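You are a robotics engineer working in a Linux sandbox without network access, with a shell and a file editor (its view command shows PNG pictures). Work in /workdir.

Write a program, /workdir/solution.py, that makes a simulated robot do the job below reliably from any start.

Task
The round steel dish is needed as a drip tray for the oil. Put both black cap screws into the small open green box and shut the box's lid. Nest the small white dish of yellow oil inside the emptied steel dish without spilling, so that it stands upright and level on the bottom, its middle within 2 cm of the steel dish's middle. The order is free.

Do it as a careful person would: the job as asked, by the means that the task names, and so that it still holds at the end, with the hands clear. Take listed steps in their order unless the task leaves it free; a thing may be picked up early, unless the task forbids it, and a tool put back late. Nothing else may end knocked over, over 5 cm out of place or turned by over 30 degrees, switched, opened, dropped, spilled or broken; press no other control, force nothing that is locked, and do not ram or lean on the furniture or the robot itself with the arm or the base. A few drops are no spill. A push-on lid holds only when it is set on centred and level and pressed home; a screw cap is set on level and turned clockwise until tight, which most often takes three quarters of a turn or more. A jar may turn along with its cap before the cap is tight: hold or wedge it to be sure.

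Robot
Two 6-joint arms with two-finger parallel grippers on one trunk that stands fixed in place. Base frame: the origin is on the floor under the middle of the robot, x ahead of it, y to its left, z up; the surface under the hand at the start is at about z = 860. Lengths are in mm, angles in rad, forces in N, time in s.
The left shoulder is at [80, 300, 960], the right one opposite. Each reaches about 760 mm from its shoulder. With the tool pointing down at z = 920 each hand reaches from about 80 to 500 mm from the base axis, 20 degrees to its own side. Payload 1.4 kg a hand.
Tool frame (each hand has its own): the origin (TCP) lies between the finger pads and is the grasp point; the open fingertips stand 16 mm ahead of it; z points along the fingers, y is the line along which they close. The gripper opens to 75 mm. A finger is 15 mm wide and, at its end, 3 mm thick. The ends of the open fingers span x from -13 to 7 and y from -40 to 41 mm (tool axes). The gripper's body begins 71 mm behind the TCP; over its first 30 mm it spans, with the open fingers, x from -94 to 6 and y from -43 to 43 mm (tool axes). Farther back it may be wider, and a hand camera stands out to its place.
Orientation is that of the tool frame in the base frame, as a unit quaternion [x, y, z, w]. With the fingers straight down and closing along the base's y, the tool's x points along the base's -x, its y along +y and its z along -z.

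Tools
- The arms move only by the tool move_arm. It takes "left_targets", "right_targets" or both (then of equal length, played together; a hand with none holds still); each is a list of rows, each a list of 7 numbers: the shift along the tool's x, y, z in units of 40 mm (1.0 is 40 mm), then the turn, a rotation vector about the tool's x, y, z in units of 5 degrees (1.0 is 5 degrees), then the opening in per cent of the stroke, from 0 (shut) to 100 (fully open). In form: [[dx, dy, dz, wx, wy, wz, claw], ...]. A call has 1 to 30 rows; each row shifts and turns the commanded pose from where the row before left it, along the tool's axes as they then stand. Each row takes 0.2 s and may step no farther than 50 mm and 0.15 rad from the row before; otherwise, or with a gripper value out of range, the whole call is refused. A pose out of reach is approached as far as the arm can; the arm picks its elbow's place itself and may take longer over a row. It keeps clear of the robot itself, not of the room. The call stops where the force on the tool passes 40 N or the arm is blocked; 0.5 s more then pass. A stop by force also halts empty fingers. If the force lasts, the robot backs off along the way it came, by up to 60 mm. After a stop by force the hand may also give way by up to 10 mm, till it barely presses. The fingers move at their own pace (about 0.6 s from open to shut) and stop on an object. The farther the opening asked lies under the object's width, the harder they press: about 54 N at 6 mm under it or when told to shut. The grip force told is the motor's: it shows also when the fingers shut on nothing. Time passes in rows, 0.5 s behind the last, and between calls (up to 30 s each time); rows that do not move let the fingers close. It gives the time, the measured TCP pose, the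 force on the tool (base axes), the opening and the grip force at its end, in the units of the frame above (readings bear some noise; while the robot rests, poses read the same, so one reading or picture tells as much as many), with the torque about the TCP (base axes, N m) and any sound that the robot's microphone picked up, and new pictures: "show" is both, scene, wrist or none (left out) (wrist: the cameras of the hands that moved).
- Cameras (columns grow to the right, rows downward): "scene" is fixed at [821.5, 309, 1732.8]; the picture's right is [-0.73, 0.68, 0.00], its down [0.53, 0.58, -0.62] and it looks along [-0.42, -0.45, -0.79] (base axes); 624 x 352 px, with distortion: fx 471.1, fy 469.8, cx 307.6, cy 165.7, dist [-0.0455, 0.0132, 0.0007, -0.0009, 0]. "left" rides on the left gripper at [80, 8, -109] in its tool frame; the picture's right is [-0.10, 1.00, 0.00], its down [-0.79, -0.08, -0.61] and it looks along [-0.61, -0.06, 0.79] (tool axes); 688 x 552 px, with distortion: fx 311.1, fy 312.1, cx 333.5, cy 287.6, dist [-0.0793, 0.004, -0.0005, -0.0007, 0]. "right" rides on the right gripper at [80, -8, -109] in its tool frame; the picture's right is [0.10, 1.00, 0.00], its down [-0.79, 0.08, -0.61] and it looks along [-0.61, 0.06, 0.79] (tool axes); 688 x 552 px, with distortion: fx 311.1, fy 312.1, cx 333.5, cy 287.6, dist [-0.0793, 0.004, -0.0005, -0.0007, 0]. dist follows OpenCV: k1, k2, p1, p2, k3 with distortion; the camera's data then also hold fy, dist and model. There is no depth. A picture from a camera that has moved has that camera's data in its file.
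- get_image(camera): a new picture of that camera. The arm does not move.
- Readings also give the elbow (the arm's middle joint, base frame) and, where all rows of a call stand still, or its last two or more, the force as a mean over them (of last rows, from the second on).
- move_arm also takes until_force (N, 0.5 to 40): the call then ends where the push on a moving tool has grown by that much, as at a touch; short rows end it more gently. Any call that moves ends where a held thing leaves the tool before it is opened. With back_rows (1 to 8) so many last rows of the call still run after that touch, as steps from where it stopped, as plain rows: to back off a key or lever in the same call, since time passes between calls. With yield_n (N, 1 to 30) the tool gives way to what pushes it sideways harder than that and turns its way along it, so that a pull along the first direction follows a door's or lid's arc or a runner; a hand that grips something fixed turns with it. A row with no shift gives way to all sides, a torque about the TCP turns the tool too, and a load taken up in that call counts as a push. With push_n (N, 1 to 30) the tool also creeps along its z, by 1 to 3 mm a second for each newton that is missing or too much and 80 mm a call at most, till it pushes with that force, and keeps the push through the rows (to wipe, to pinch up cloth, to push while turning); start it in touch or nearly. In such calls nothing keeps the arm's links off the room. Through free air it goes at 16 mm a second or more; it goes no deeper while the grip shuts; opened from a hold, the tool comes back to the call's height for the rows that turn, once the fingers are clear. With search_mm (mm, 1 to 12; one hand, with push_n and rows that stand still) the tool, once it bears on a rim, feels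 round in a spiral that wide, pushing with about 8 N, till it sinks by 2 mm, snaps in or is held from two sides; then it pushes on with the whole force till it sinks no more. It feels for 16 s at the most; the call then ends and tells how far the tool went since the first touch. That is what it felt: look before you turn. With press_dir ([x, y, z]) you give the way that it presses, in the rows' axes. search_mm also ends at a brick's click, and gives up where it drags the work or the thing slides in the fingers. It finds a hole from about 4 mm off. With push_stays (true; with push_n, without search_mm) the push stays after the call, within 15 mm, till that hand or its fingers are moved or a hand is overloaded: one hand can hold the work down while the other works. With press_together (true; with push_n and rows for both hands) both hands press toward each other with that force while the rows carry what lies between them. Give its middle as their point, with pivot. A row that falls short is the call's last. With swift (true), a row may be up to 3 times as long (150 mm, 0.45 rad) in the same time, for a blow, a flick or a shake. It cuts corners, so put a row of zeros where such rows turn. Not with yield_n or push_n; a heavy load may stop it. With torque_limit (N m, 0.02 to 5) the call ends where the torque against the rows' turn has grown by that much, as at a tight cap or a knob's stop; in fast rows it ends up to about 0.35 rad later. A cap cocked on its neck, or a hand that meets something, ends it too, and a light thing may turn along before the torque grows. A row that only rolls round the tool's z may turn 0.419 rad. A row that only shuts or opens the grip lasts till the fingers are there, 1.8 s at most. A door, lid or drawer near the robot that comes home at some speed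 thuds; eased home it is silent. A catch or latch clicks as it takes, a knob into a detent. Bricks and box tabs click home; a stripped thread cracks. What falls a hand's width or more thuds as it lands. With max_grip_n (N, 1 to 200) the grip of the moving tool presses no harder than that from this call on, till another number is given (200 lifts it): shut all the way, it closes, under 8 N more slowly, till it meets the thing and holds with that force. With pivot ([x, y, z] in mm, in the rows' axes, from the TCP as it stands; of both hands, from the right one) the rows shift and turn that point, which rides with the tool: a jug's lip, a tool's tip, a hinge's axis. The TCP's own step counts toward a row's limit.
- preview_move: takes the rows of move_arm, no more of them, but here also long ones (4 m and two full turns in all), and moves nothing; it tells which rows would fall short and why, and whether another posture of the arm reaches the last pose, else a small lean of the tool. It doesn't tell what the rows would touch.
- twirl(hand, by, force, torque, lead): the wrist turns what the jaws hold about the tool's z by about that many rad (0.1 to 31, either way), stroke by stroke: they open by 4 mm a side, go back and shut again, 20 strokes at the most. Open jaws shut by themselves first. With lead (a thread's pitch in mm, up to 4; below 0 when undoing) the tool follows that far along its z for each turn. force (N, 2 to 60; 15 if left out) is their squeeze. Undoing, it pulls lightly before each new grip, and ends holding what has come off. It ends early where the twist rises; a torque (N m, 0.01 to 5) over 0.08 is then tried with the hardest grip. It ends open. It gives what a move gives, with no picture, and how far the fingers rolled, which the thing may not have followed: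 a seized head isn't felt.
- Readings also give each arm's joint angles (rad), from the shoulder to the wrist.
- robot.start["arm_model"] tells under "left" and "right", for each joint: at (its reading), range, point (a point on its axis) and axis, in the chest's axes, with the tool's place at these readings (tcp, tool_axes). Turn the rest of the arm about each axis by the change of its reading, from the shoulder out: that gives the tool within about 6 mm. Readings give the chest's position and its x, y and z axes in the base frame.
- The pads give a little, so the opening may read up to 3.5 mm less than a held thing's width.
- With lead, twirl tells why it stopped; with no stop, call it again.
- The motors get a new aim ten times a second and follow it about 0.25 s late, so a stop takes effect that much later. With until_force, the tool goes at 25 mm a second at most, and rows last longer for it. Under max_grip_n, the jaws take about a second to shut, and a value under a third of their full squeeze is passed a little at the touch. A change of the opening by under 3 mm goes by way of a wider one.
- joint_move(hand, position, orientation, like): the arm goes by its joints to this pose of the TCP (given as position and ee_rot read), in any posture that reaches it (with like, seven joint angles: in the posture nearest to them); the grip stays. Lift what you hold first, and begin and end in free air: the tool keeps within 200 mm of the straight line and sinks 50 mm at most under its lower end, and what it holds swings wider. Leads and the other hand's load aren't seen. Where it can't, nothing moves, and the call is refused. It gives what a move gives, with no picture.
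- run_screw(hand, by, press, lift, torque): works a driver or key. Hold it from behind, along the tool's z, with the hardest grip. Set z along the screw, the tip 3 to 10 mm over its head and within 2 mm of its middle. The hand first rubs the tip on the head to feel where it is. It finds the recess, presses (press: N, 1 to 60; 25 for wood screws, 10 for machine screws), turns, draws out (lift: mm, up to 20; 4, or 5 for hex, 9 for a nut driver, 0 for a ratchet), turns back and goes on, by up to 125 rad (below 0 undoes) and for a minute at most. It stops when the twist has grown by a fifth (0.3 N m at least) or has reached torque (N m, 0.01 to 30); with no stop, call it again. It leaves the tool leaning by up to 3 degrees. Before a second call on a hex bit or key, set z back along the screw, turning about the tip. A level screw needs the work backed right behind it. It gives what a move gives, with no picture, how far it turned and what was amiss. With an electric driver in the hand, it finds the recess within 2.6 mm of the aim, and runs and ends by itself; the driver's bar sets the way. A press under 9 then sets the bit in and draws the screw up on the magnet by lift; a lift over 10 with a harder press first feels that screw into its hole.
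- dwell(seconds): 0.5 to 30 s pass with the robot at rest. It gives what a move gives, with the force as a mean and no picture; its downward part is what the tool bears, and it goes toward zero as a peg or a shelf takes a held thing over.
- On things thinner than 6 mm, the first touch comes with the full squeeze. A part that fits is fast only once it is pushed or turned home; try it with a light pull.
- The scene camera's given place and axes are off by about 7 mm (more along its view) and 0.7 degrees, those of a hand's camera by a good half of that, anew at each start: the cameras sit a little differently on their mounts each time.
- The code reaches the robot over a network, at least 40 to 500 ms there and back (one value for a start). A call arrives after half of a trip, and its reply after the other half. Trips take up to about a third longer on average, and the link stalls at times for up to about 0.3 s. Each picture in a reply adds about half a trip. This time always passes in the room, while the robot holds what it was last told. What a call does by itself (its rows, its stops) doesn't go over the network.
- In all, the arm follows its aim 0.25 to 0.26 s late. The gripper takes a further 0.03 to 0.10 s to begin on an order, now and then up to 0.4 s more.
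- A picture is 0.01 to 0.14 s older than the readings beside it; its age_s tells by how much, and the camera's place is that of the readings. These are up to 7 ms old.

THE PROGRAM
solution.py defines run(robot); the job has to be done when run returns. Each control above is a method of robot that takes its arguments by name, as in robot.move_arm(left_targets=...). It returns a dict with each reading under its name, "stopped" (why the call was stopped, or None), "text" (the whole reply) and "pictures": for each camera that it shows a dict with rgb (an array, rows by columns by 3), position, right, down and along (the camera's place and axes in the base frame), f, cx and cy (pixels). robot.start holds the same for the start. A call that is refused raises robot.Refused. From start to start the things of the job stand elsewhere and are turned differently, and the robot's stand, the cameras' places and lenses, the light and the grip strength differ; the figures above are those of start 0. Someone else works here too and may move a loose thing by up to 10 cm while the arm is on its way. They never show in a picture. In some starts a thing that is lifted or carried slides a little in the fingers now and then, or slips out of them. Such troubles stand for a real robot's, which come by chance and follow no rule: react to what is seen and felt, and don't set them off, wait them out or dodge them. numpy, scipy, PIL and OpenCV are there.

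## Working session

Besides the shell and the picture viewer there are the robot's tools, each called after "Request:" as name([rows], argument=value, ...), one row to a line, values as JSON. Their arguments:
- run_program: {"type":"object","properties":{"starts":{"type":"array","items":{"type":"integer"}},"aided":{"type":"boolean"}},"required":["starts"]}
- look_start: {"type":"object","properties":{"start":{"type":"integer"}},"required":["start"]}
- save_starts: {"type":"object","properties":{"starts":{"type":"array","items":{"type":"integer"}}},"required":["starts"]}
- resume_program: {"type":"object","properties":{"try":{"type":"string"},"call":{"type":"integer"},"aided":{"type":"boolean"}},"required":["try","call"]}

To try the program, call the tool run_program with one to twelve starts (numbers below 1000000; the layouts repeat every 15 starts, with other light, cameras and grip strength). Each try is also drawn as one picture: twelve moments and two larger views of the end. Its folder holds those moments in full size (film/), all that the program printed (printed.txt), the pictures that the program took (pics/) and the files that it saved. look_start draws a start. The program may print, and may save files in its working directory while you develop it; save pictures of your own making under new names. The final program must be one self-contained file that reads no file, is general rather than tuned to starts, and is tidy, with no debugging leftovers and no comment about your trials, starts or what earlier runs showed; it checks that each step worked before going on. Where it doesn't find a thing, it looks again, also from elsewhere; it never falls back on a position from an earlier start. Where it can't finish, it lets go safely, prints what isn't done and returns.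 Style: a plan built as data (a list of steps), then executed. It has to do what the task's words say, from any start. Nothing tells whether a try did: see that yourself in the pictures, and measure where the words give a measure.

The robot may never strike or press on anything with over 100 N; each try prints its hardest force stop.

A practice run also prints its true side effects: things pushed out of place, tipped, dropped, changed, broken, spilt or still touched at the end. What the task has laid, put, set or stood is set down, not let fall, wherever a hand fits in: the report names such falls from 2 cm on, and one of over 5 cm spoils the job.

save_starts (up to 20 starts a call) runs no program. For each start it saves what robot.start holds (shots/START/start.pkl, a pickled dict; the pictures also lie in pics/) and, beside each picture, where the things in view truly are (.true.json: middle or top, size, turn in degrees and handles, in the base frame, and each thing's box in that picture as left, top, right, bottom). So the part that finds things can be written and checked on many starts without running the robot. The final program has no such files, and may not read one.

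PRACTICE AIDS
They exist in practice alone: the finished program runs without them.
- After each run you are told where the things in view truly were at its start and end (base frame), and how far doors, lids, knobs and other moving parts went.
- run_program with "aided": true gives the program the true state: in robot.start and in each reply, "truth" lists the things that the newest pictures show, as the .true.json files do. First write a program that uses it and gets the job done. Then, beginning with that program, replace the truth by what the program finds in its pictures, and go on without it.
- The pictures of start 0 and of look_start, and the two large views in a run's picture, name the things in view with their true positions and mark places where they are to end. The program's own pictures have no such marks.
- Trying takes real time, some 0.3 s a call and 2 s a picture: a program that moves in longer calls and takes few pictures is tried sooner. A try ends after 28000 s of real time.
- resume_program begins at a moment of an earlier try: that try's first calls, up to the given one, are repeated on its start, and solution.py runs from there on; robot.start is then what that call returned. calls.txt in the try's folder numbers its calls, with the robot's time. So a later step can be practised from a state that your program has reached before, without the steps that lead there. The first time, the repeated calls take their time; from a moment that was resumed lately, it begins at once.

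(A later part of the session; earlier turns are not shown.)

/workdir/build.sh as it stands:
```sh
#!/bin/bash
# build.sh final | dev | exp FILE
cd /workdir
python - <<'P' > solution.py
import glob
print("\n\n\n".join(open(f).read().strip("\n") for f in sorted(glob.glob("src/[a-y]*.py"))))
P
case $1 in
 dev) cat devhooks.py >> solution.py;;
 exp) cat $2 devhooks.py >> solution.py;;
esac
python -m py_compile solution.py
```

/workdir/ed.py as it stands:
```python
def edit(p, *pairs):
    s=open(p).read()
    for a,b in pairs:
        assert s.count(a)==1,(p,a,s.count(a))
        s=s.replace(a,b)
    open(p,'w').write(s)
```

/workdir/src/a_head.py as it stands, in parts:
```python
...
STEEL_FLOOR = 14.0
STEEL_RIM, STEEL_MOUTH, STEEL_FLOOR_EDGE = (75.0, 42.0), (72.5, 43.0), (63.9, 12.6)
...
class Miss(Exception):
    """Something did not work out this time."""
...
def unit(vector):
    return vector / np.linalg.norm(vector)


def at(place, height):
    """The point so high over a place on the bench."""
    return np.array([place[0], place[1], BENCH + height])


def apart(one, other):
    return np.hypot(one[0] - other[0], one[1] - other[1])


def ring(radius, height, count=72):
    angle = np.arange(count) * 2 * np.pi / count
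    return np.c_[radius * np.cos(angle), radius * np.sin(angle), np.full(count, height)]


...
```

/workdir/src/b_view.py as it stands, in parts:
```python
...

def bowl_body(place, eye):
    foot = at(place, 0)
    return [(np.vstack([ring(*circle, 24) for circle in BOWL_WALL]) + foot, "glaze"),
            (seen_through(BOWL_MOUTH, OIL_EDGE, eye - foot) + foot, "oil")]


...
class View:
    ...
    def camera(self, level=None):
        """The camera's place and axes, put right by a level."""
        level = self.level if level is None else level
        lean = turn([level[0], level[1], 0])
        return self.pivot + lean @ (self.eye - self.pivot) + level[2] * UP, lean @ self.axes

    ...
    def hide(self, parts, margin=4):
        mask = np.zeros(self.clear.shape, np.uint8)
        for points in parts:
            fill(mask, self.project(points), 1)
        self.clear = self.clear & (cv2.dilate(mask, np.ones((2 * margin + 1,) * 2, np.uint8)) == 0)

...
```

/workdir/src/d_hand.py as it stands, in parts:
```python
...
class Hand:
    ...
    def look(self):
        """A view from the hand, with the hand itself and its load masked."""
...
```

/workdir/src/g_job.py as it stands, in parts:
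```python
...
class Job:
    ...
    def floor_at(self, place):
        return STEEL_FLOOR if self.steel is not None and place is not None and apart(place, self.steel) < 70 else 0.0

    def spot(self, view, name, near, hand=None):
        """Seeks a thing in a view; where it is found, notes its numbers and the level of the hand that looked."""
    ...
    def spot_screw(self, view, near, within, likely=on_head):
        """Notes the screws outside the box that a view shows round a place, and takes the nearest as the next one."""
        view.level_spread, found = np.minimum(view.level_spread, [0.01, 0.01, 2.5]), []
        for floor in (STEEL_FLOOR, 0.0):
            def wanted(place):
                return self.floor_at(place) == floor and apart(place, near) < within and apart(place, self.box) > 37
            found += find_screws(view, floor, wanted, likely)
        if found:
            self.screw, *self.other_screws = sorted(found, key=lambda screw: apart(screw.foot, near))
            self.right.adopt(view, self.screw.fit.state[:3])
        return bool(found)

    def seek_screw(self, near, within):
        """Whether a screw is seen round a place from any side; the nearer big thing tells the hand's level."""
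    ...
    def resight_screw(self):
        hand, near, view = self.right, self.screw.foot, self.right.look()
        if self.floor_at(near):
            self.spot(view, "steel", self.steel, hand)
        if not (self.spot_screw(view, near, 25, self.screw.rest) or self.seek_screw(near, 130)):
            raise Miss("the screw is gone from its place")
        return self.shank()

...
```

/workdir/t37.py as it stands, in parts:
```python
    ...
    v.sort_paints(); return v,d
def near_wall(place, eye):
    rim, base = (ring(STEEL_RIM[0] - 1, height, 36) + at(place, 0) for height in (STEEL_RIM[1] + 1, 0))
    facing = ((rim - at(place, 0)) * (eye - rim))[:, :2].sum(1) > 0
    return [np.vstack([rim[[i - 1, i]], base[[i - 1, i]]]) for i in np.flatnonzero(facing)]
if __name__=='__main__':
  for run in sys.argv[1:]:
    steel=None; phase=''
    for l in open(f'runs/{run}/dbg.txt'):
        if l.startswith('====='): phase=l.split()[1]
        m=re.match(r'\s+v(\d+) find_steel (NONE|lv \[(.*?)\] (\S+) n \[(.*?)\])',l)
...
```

```bash
cd /workdir && python - <<'P'
from ed import edit
edit('src/b_view.py',
('''def bowl_body(place, eye):
''','''def near_wall(place, eye):
    """The convex pieces of that side of the steel dish which hides its inside from the eye."""
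    rim, base = (ring(STEEL_RIM[0] - 1, height, 36) + at(place, 0) for height in (STEEL_RIM[1] + 1, 0))
    facing = ((rim - at(place, 0)) * (eye - rim))[:, :2].sum(1) > 0
    return [np.vstack([rim[[index - 1, index]], base[[index - 1, index]]]) for index in np.flatnonzero(facing)]


def bowl_body(place, eye):
'''))
edit('src/g_job.py',
('''        for floor in (STEEL_FLOOR, 0.0):
            def wanted(place):
                return self.floor_at(place) == floor and apart(place, near) < within and apart(place, self.box) > 37
''','''        for floor, screen in ((0.0, []), (STEEL_FLOOR, near_wall(self.steel, view.camera()[0]))):
            def wanted(place):
                return self.floor_at(place) == floor and apart(place, near) < within and apart(place, self.box) > 37
            view.hide(screen, 6)
'''),
('''        hand, near, view = self.right, self.screw.foot, self.right.look()
        if self.floor_at(near):
            self.spot(view, "steel", self.steel, hand)
        if not (self.spot_screw(view, near, 25, self.screw.rest) or self.seek_screw(near, 130)):
            raise Miss("the screw is gone from its place")
''','''        """Where the screw's shank is now. A flat view tells its side but hardly its distance, which is then kept."""
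        hand, near, view = self.right, self.screw.foot, self.right.look()
        if self.floor_at(near):
            self.spot(view, "steel", self.steel, hand)
        ray = near - view.camera()[0]
        ahead, flat = unit(ray * [1, 1, 0]), unit(ray)[2] > -0.5
        if self.spot_screw(view, near, 16 if flat else 25, self.screw.rest):
            self.screw = self.screw._replace(foot=self.screw.foot - flat * ((self.screw.foot - near) @ ahead) * ahead)
        elif not self.seek_screw(near, 130):
            raise Miss("the screw is gone from its place")
'''))
P
awk 'length>120{print FILENAME": "FNR}' src/*.py; ./build.sh dev; python mock.py 12 3
```

```text
grasp 54 | _seat 29 f23| grasp 60 | _seat 34 f2| troke 54 | troke 23 | pinch 43 | All steps are done.
12 t 141 pics 21 cpu 14
grasp 23 | _seat 37 f3| grasp 29 | _seat 23 f8| troke 72 | troke 26 | pinch 28 | All steps are done.
3 t 137 pics 21 cpu 16
```

Request:
run_program(starts=[252,267,282,226,228,230], aided=true)

```text
start 252: the program ran to its end; ended at 196 s after 92 calls; force stops 0; side effects: none; picture: runs/037_start252/film.png
truly, at the start (base frame, mm): cap screw middle [630.0, 75.0, 890.0], turned -90.0 degrees; cap screw box top [504.0, -171.0, 862.0], turned 150.0 degrees; cap screw middle [630.0, 25.0, 890.0], turned -90.0 degrees; cap screw box lid middle [526.0, -134.0, 941.0], turned to 120.0 degrees (shut 0.0, open 150.0); dish of linseed oil middle [652.0, 258.0, 875.0], turned -41.0 degrees; parts dish top [630.0, 50.0, 874.0], turned -90.0 degrees; cap screw box middle [504.0, -171.0, 887.0], turned 150.0 degrees; steel parts dish middle [630.0, 50.0, 881.0], turned -90.0 degrees; lock washer box lid middle [803.0, 299.0, 903.0], turned to -0.0 degrees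 (shut 0.0, open 150.0); lock washer box middle [805.0, 299.0, 881.0], turned -100.0 degrees; button middle [806.0, -300.0, 884.0], slid to -0.0 (shut 0.0, open 2.0); wood moisture meter middle [825.0, -300.0, 872.0], turned -90.0 degrees; parts scale tare button middle [789.0, -515.0, 879.0], slid to -0.0 (shut 0.0, open 2.0)
truly, at the end (base frame, mm): cap screw box top [502.0, -171.0, 862.0], turned 150.0 degrees; cap screw box lid middle [501.0, -173.0, 915.0], turned to -0.0 degrees (shut 0.0, open 150.0); dish of linseed oil middle [636.0, 49.0, 889.0], turned -35.0 degrees; parts dish top [630.0, 50.0, 874.0], turned -90.0 degrees; cap screw box middle [502.0, -171.0, 887.0], turned 150.0 degrees; steel parts dish middle [630.0, 50.0, 881.0], turned -90.0 degrees; lock washer box lid middle [803.0, 299.0, 903.0], turned to -0.0 degrees (shut 0.0, open 150.0); lock washer box middle [805.0, 299.0, 881.0], turned -100.0 degrees
truly, parts that move: cap screw box lid turns from 0 (shut) to 150 (open) degrees: 120 at the start, -0 to 120 on the way, -0 at the end; lock washer box lid turns from 0 (shut) to 150 (open) degrees: -0 at the start, -0 to -0 on the way, -0 at the end; button slides from 0 (shut) to 2 (open) mm: -0 at the start, -0 to -0 on the way, -0 at the end; parts scale tare button slides from 0 (shut) to 2 (open) mm: -0 at the start, -0 to -0 on the way, -0 at the end; taper plug box lid turns from 0 (shut) to 150 (open) degrees: -0 at the start, -0 to -0 on the way, -0 at the end; clamp arm turns from 0 (shut) to 90 (open) degrees: -0 at the start, -0 to -0 on the way, -0 at the end; clamp lever turns from 0 (shut) to 40 (open) degrees: -0 at the start, -0 to -0 on the way, -0 at the end
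All steps are done.

start 267: the program ran to its end; ended at 198 s after 85 calls; force stops 0; side effects: none; picture: runs/037_start267/film.png
truly, at the start (base frame, mm): cap screw middle [630.0, 75.0, 890.0], turned -90.0 degrees; cap screw box top [504.0, -171.0, 862.0], turned 150.0 degrees; cap screw middle [630.0, 25.0, 890.0], turned -90.0 degrees; cap screw box lid middle [526.0, -134.0, 941.0], turned to 120.0 degrees (shut 0.0, open 150.0); dish of linseed oil middle [652.0, 258.0, 875.0], turned -41.0 degrees; parts dish top [630.0, 50.0, 874.0], turned -90.0 degrees; cap screw box middle [504.0, -171.0, 887.0], turned 150.0 degrees; steel parts dish middle [630.0, 50.0, 881.0], turned -90.0 degrees; lock washer box lid middle [803.0, 299.0, 903.0], turned to -0.0 degrees (shut 0.0, open 150.0); lock washer box middle [805.0, 299.0, 881.0], turned -100.0 degrees; button middle [806.0, -300.0, 884.0], slid to -0.0 (shut 0.0, open 2.0); wood moisture meter middle [825.0, -300.0, 872.0], turned -90.0 degrees; parts scale tare button middle [789.0, -515.0, 879.0], slid to -0.0 (shut 0.0, open 2.0)
truly, at the end (base frame, mm): cap screw box top [505.0, -171.0, 862.0], turned 151.0 degrees; cap screw box lid middle [504.0, -173.0, 915.0], turned to -0.0 degrees (shut 0.0, open 150.0); dish of linseed oil middle [633.0, 48.0, 889.0], turned -39.0 degrees; parts dish top [630.0, 50.0, 874.0], turned -90.0 degrees; cap screw box middle [505.0, -171.0, 887.0], turned 151.0 degrees; steel parts dish middle [630.0, 50.0, 881.0], turned -90.0 degrees; lock washer box lid middle [803.0, 299.0, 903.0], turned to -0.0 degrees (shut 0.0, open 150.0); lock washer box middle [805.0, 299.0, 881.0], turned -100.0 degrees; wood moisture meter middle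 [825.0, -300.0, 872.0], turned -90.0 degrees
truly, parts that move: cap screw box lid turns from 0 (shut) to 150 (open) degrees: 120 at the start, -0 to 120 on the way, -0 at the end; lock washer box lid turns from 0 (shut) to 150 (open) degrees: -0 at the start, -0 to -0 on the way, -0 at the end; button slides from 0 (shut) to 2 (open) mm: -0 at the start, -0 to -0 on the way, -0 at the end; parts scale tare button slides from 0 (shut) to 2 (open) mm: -0 at the start, -0 to -0 on the way, -0 at the end; taper plug box lid turns from 0 (shut) to 150 (open) degrees: -0 at the start, -0 to -0 on the way, -0 at the end; clamp arm turns from 0 (shut) to 90 (open) degrees: -0 at the start, -0 to -0 on the way, -0 at the end; clamp lever turns from 0 (shut) to 40 (open) degrees: -0 at the start, -0 to -0 on the way, -0 at the end
All steps are done.

start 282: the program ran to its end; ended at 202 s after 91 calls; force stops 0; side effects: none; picture: runs/037_start282/film.png
truly, at the start (base frame, mm): cap screw middle [630.0, 75.0, 890.0], turned -90.0 degrees; cap screw box top [504.0, -171.0, 862.0], turned 150.0 degrees; cap screw middle [630.0, 25.0, 890.0], turned -90.0 degrees; cap screw box lid middle [526.0, -134.0, 941.0], turned to 120.0 degrees (shut 0.0, open 150.0); dish of linseed oil middle [652.0, 258.0, 875.0], turned -41.0 degrees; parts dish top [630.0, 50.0, 874.0], turned -90.0 degrees; cap screw box middle [504.0, -171.0, 887.0], turned 150.0 degrees; steel parts dish middle [630.0, 50.0, 881.0], turned -90.0 degrees; lock washer box lid middle [803.0, 299.0, 903.0], turned to -0.0 degrees (shut 0.0, open 150.0); lock washer box middle [805.0, 299.0, 881.0], turned -100.0 degrees; button middle [806.0, -300.0, 884.0], slid to -0.0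 (shut 0.0, open 2.0); wood moisture meter middle [825.0, -300.0, 872.0], turned -90.0 degrees; parts scale tare button middle [789.0, -515.0, 879.0], slid to -0.0 (shut 0.0, open 2.0)
truly, at the end (base frame, mm): cap screw box top [503.0, -171.0, 862.0], turned 152.0 degrees; cap screw box lid middle [502.0, -173.0, 915.0], turned to -0.0 degrees (shut 0.0, open 150.0); dish of linseed oil middle [636.0, 48.0, 889.0], turned -35.0 degrees; parts dish top [630.0, 50.0, 874.0], turned -90.0 degrees; cap screw box middle [503.0, -171.0, 887.0], turned 152.0 degrees; steel parts dish middle [630.0, 50.0, 881.0], turned -90.0 degrees; lock washer box lid middle [803.0, 299.0, 903.0], turned to -0.0 degrees (shut 0.0, open 150.0); button middle [806.0, -300.0, 884.0], slid to -0.0 (shut 0.0, open 2.0); lock washer box middle [805.0, 299.0, 881.0], turned -100.0 degrees
truly, parts that move: cap screw box lid turns from 0 (shut) to 150 (open) degrees: 120 at the start, -0 to 120.1 on the way, -0 at the end; lock washer box lid turns from 0 (shut) to 150 (open) degrees: -0 at the start, -0 to -0 on the way, -0 at the end; button slides from 0 (shut) to 2 (open) mm: -0 at the start, -0 to -0 on the way, -0 at the end; parts scale tare button slides from 0 (shut) to 2 (open) mm: -0 at the start, -0 to -0 on the way, -0 at the end; taper plug box lid turns from 0 (shut) to 150 (open) degrees: -0 at the start, -0 to -0 on the way, -0 at the end; clamp arm turns from 0 (shut) to 90 (open) degrees: -0 at the start, -0 to -0 on the way, -0 at the end; clamp lever turns from 0 (shut) to 40 (open) degrees: -0 at the start, -0 to -0 on the way, -0 at the end
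All steps are done.

start 226: the program ran to its end; ended at 190 s after 86 calls; force stops 0; side effects: none; picture: runs/037_start226/film.png
truly, at the start (base frame, mm): cap screw middle [580.0, -25.0, 890.0], turned -90.0 degrees; cap screw middle [580.0, -75.0, 890.0], turned -90.0 degrees; cap screw box lid middle [484.0, -260.0, 941.0], turned to 120.0 degrees (shut 0.0, open 150.0); dish of linseed oil middle [543.0, 115.0, 875.0], turned 62.0 degrees; parts dish top [580.0, -50.0, 874.0], turned -90.0 degrees; cap screw box middle [520.0, -284.0, 887.0], turned -124.0 degrees; steel parts dish middle [580.0, -50.0, 881.0], turned -90.0 degrees; lock washer box lid middle [753.0, 199.0, 903.0], turned to -0.0 degrees (shut 0.0, open 150.0); lock washer box middle [755.0, 199.0, 881.0], turned -100.0 degrees; taper plug box middle [793.0, 94.0, 887.0], turned -91.0 degrees; taper plug box lid middle [795.0, 94.0, 914.0], turned to -0.0 degrees (shut 0.0, open 150.0)
truly, at the end (base frame, mm): cap screw box top [520.0, -284.0, 862.0], turned -124.0 degrees; cap screw box lid middle [522.0, -285.0, 915.0], turned to -0.0 degrees (shut 0.0, open 150.0); dish of linseed oil middle [581.0, -54.0, 889.0], turned 53.0 degrees; parts dish top [580.0, -50.0, 874.0], turned -90.0 degrees; cap screw box middle [520.0, -284.0, 887.0], turned -124.0 degrees; steel parts dish middle [580.0, -50.0, 881.0], turned -90.0 degrees; lock washer box lid middle [753.0, 199.0, 903.0], turned to -0.0 degrees (shut 0.0, open 150.0); button middle [756.0, -400.0, 884.0], slid to -0.0 (shut 0.0, open 2.0); lock washer box middle [755.0, 199.0, 881.0], turned -100.0 degrees; wood moisture meter middle [775.0, -400.0, 872.0], turned -90.0 degrees
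truly, parts that move: cap screw box lid turns from 0 (shut) to 150 (open) degrees: 120 at the start, -0 to 120 on the way, -0 at the end; lock washer box lid turns from 0 (shut) to 150 (open) degrees: -0 at the start, -0 to -0 on the way, -0 at the end; taper plug box lid turns from 0 (shut) to 150 (open) degrees: -0 at the start, -0 to -0 on the way, -0 at the end; button slides from 0 (shut) to 2 (open) mm: -0 at the start, -0 to -0 on the way, -0 at the end; clamp arm turns from 0 (shut) to 90 (open) degrees: -0 at the start, -0 to -0 on the way, -0 at the end; clamp lever turns from 0 (shut) to 40 (open) degrees: -0 at the start, -0 to -0 on the way, -0 at the end; parts scale tare button slides from 0 (shut) to 2 (open) mm: -0 at the start, -0 to -0 on the way, -0 at the end
All steps are done.

start 228: the program ran to its end; ended at 186 s after 86 calls; force stops 0; side effects: none; picture: runs/037_start228/film.png
truly, at the start (base frame, mm): cap screw middle [530.0, -25.0, 890.0], turned -90.0 degrees; cap screw box top [556.0, -238.0, 862.0], turned 83.0 degrees; cap screw middle [530.0, -75.0, 890.0], turned -90.0 degrees; cap screw box lid middle [599.0, -243.0, 941.0], turned to 120.0 degrees (shut 0.0, open 150.0); dish of linseed oil middle [435.0, 261.0, 875.0], turned 46.0 degrees; parts dish top [530.0, -50.0, 874.0], turned -90.0 degrees; cap screw box middle [556.0, -238.0, 887.0], turned 83.0 degrees; steel parts dish middle [530.0, -50.0, 881.0], turned -90.0 degrees; wood moisture meter middle [725.0, -400.0, 872.0], turned -90.0 degrees; lock washer box lid middle [703.0, 199.0, 903.0], turned to -0.0 degrees (shut 0.0, open 150.0); lock washer box middle [705.0, 199.0, 881.0], turned -100.0 degrees; parts scale tare button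 middle [689.0, -615.0, 879.0], slid to -0.0 (shut 0.0, open 2.0)
truly, at the end (base frame, mm): cap screw box top [556.0, -238.0, 862.0], turned 83.0 degrees; cap screw box lid middle [554.0, -238.0, 915.0], turned to -0.0 degrees (shut 0.0, open 150.0); dish of linseed oil middle [532.0, -51.0, 889.0], turned 50.0 degrees; parts dish top [530.0, -50.0, 874.0], turned -90.0 degrees; cap screw box middle [556.0, -238.0, 887.0], turned 83.0 degrees; steel parts dish middle [530.0, -50.0, 881.0], turned -90.0 degrees; lock washer box lid middle [703.0, 199.0, 903.0], turned to -0.0 degrees (shut 0.0, open 150.0); button middle [706.0, -400.0, 884.0], slid to -0.0 (shut 0.0, open 2.0); lock washer box middle [705.0, 199.0, 881.0], turned -100.0 degrees; wood moisture meter middle [725.0, -400.0, 872.0], turned -90.0 degrees; taper plug box lid middle [745.0, 94.0, 914.0], turned to -0.0 degrees (shut 0.0, open 150.0); taper plug box middle [743.0, 94.0, 887.0], turned -91.0 degrees
truly, parts that move: cap screw box lid turns from 0 (shut) to 150 (open) degrees: 120 at the start, -0 to 120.1 on the way, -0 at the end; lock washer box lid turns from 0 (shut) to 150 (open) degrees: -0 at the start, -0 to -0 on the way, -0 at the end; parts scale tare button slides from 0 (shut) to 2 (open) mm: -0 at the start, -0 to -0 on the way, -0 at the end; taper plug box lid turns from 0 (shut) to 150 (open) degrees: -0 at the start, -0 to -0 on the way, -0 at the end; clamp arm turns from 0 (shut) to 90 (open) degrees: -0 at the start, -0 to -0 on the way, -0 at the end; clamp lever turns from 0 (shut) to 40 (open) degrees: -0 at the start, -0 to -0 on the way, -0 at the end; button slides from 0 (shut) to 2 (open) mm: -0 at the start, -0 to -0 on the way, -0 at the end
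All steps are done.

start 230: the program ran to its end; ended at 188 s after 100 calls; force stops 0; side effects: none; picture: runs/037_start230/film.png
truly, at the start (base frame, mm): cap screw middle [580.0, -25.0, 890.0], turned -90.0 degrees; cap screw box top [542.0, -290.0, 862.0], turned -167.0 degrees; cap screw middle [580.0, -75.0, 890.0], turned -90.0 degrees; cap screw box lid middle [532.0, -248.0, 941.0], turned to 120.0 degrees (shut 0.0, open 150.0); dish of linseed oil middle [625.0, 128.0, 875.0], turned 30.0 degrees; parts dish top [580.0, -50.0, 874.0], turned -90.0 degrees; cap screw box middle [542.0, -290.0, 887.0], turned -167.0 degrees; steel parts dish middle [580.0, -50.0, 881.0], turned -90.0 degrees; lock washer box lid middle [753.0, 199.0, 903.0], turned to -0.0 degrees (shut 0.0, open 150.0); lock washer box middle [755.0, 199.0, 881.0], turned -100.0 degrees; wood moisture meter middle [775.0, -400.0, 872.0], turned -90.0 degrees; taper plug box middle [793.0, 94.0, 887.0], turned -91.0 degrees; taper plug box lid middle [795.0, 94.0, 914.0], turned to -0.0 degrees (shut 0.0, open 150.0)
truly, at the end (base frame, mm): cap screw box top [543.0, -293.0, 862.0], turned -167.0 degrees; cap screw box lid middle [543.0, -295.0, 915.0], turned to -0.0 degrees (shut 0.0, open 150.0); dish of linseed oil middle [581.0, -50.0, 889.0], turned 33.0 degrees; parts dish top [580.0, -50.0, 874.0], turned -90.0 degrees; cap screw box middle [543.0, -293.0, 887.0], turned -167.0 degrees; steel parts dish middle [580.0, -50.0, 881.0], turned -90.0 degrees; lock washer box lid middle [753.0, 199.0, 903.0], turned to -0.0 degrees (shut 0.0, open 150.0); button middle [756.0, -400.0, 884.0], slid to -0.0 (shut 0.0, open 2.0); lock washer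 box middle [755.0, 199.0, 881.0], turned -100.0 degrees; wood moisture meter middle [775.0, -400.0, 872.0], turned -90.0 degrees
truly, parts that move: cap screw box lid turns from 0 (shut) to 150 (open) degrees: 120 at the start, -0 to 120.1 on the way, -0 at the end; lock washer box lid turns from 0 (shut) to 150 (open) degrees: -0 at the start, -0 to -0 on the way, -0 at the end; taper plug box lid turns from 0 (shut) to 150 (open) degrees: -0 at the start, -0 to -0 on the way, -0 at the end; clamp arm turns from 0 (shut) to 90 (open) degrees: -0 at the start, -0 to -0 on the way, -0 at the end; clamp lever turns from 0 (shut) to 40 (open) degrees: -0 at the start, -0 to -0 on the way, -0 at the end; button slides from 0 (shut) to 2 (open) mm: -0 at the start, -0 to -0 on the way, -0 at the end; parts scale tare button slides from 0 (shut) to 2 (open) mm: -0 at the start, -0 to -0 on the way, -0 at the end
stow_screw: a finger came down on something
All steps are done.
```

```bash
cd /workdir && ls && wc -l src/*.py && cat build.sh && python dg.py '037*' | tail -80
```

```text
__pycache__
bad4_3.pkl
bad4_4.pkl
build.sh
devhooks.py
devlib.py
dg.py
drawlib.py
dv.py
e1.py
e10.py
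e11.py
e12.py
e13.py
e14.py
e15.py
e2.py
e3.py
e4.py
e5.py
e6.py
e7.py
e8.py
e9.py
ed.py
final_v1.py
final_v2.py
fits.pkl
kin.py
lidlog.sh
mock.py
o3.txt
o4.txt
pics
plot.py
runs
sheet.py
shots
solution.py
src
start0
t1.py
t10.py
t11.py
t12.py
t13.py
t14.py
t15.py
t16.py
t17.py
t18.py
t19.py
t2.py
t20.py
t21.py
t22.py
t23.py
t24.py
t25.py
t26.py
t27.py
t28.py
t29.py
t3.py
t30.py
t31.py
t32.py
t33.py
t34.py
t35.py
t36.py
t37.py
t4.py
t5.py
t6.py
t7.py
t8.py
t9.py
vs.py
   76 src/a_head.py
  330 src/b_view.py
  102 src/c_find.py
  225 src/d_hand.py
   57 src/e_room.py
  139 src/f_ways.py
  378 src/g_job.py
   42 src/h_run.py
 1349 total
#!/bin/bash
# build.sh final | dev | exp FILE
cd /workdir
python - <<'P' > solution.py
import glob
print("\n\n\n".join(open(f).read().strip("\n") for f in sorted(glob.glob("src/[a-y]*.py"))))
P
case $1 in
 dev) cat devhooks.py >> solution.py;;
 exp) cat $2 devhooks.py >> solution.py;;
esac
python -m py_compile solution.py
037_start226 |G32 w11.0 |S29f4 fall11/t9 |G37 w11.2 |S34f6 fall45/t11 |L29 lid41 |L14 lid-0 click |P43 w4.0 b1/3 b9/3 b5/4 b53/4 b56/4 b61/4 b61/4 b15/3 b15/2 b14/0
037_start228 |G26 w11.0 |S37f1 fall9/t14 |G29 w11.3 |S17f5 [inbox z871 t100] fall34/t18 |L72 [inbox z871 t100] lid40 |L23 lid-0 click |P23 w3.8 b9/3 b13/2 b11/1 b64/1 b65/2 b64/1 b20/2 b15/2 b14/0
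037_start230 |G32 w10.8 |S32f2 fall7/t10 |G37 <<stow_screw: a finger came down on something>> |G37 w11.2 |S23f6 fall15/t16 |L34 lid43 |L17 lid-0 click |P43 w2.8 b2/1 b5/1 b9/1 b11/1 b64/2 b69/2 b59/2 b62/2 b29/3 b15/3 b14/0
037_start252 |G54 w11.0 |S29f1 fall46/t28 |G60 w11.2 |S34f10 fall38/t30 |L54 lid46 |L23 lid-0 click |P38 w2.0 b3/2 b8/2 b12/1 b6/2 b8/1 b70/0 b67/0 b61/1 b63/0 b15/1 b14/1 b14/0
037_start267 |G54 w11.0 |S29f1 fall7/t29 |G60 v7_steelNONE w11.0 |S32f8 fall21/t28 |L60 lid44 |L23 lid-0 click |P38 w3.0 b3/3 b8/2 b12/2 b10/1 b67/1 b64/1 b68/2 b58/2 b20/2 b15/2 b14/0
037_start282 |G54 w11.2 |S29f1 fall7/t29 |G60 w11.2 |S26f9 fall19/t35 |L54 lid48 |L23 lid-0 click |P38 w2.6 b7/3 b10/3 b3/2 b7/2 b8/2 b62/1 b65/1 b61/1 b18/1 b15/2 b14/0
```

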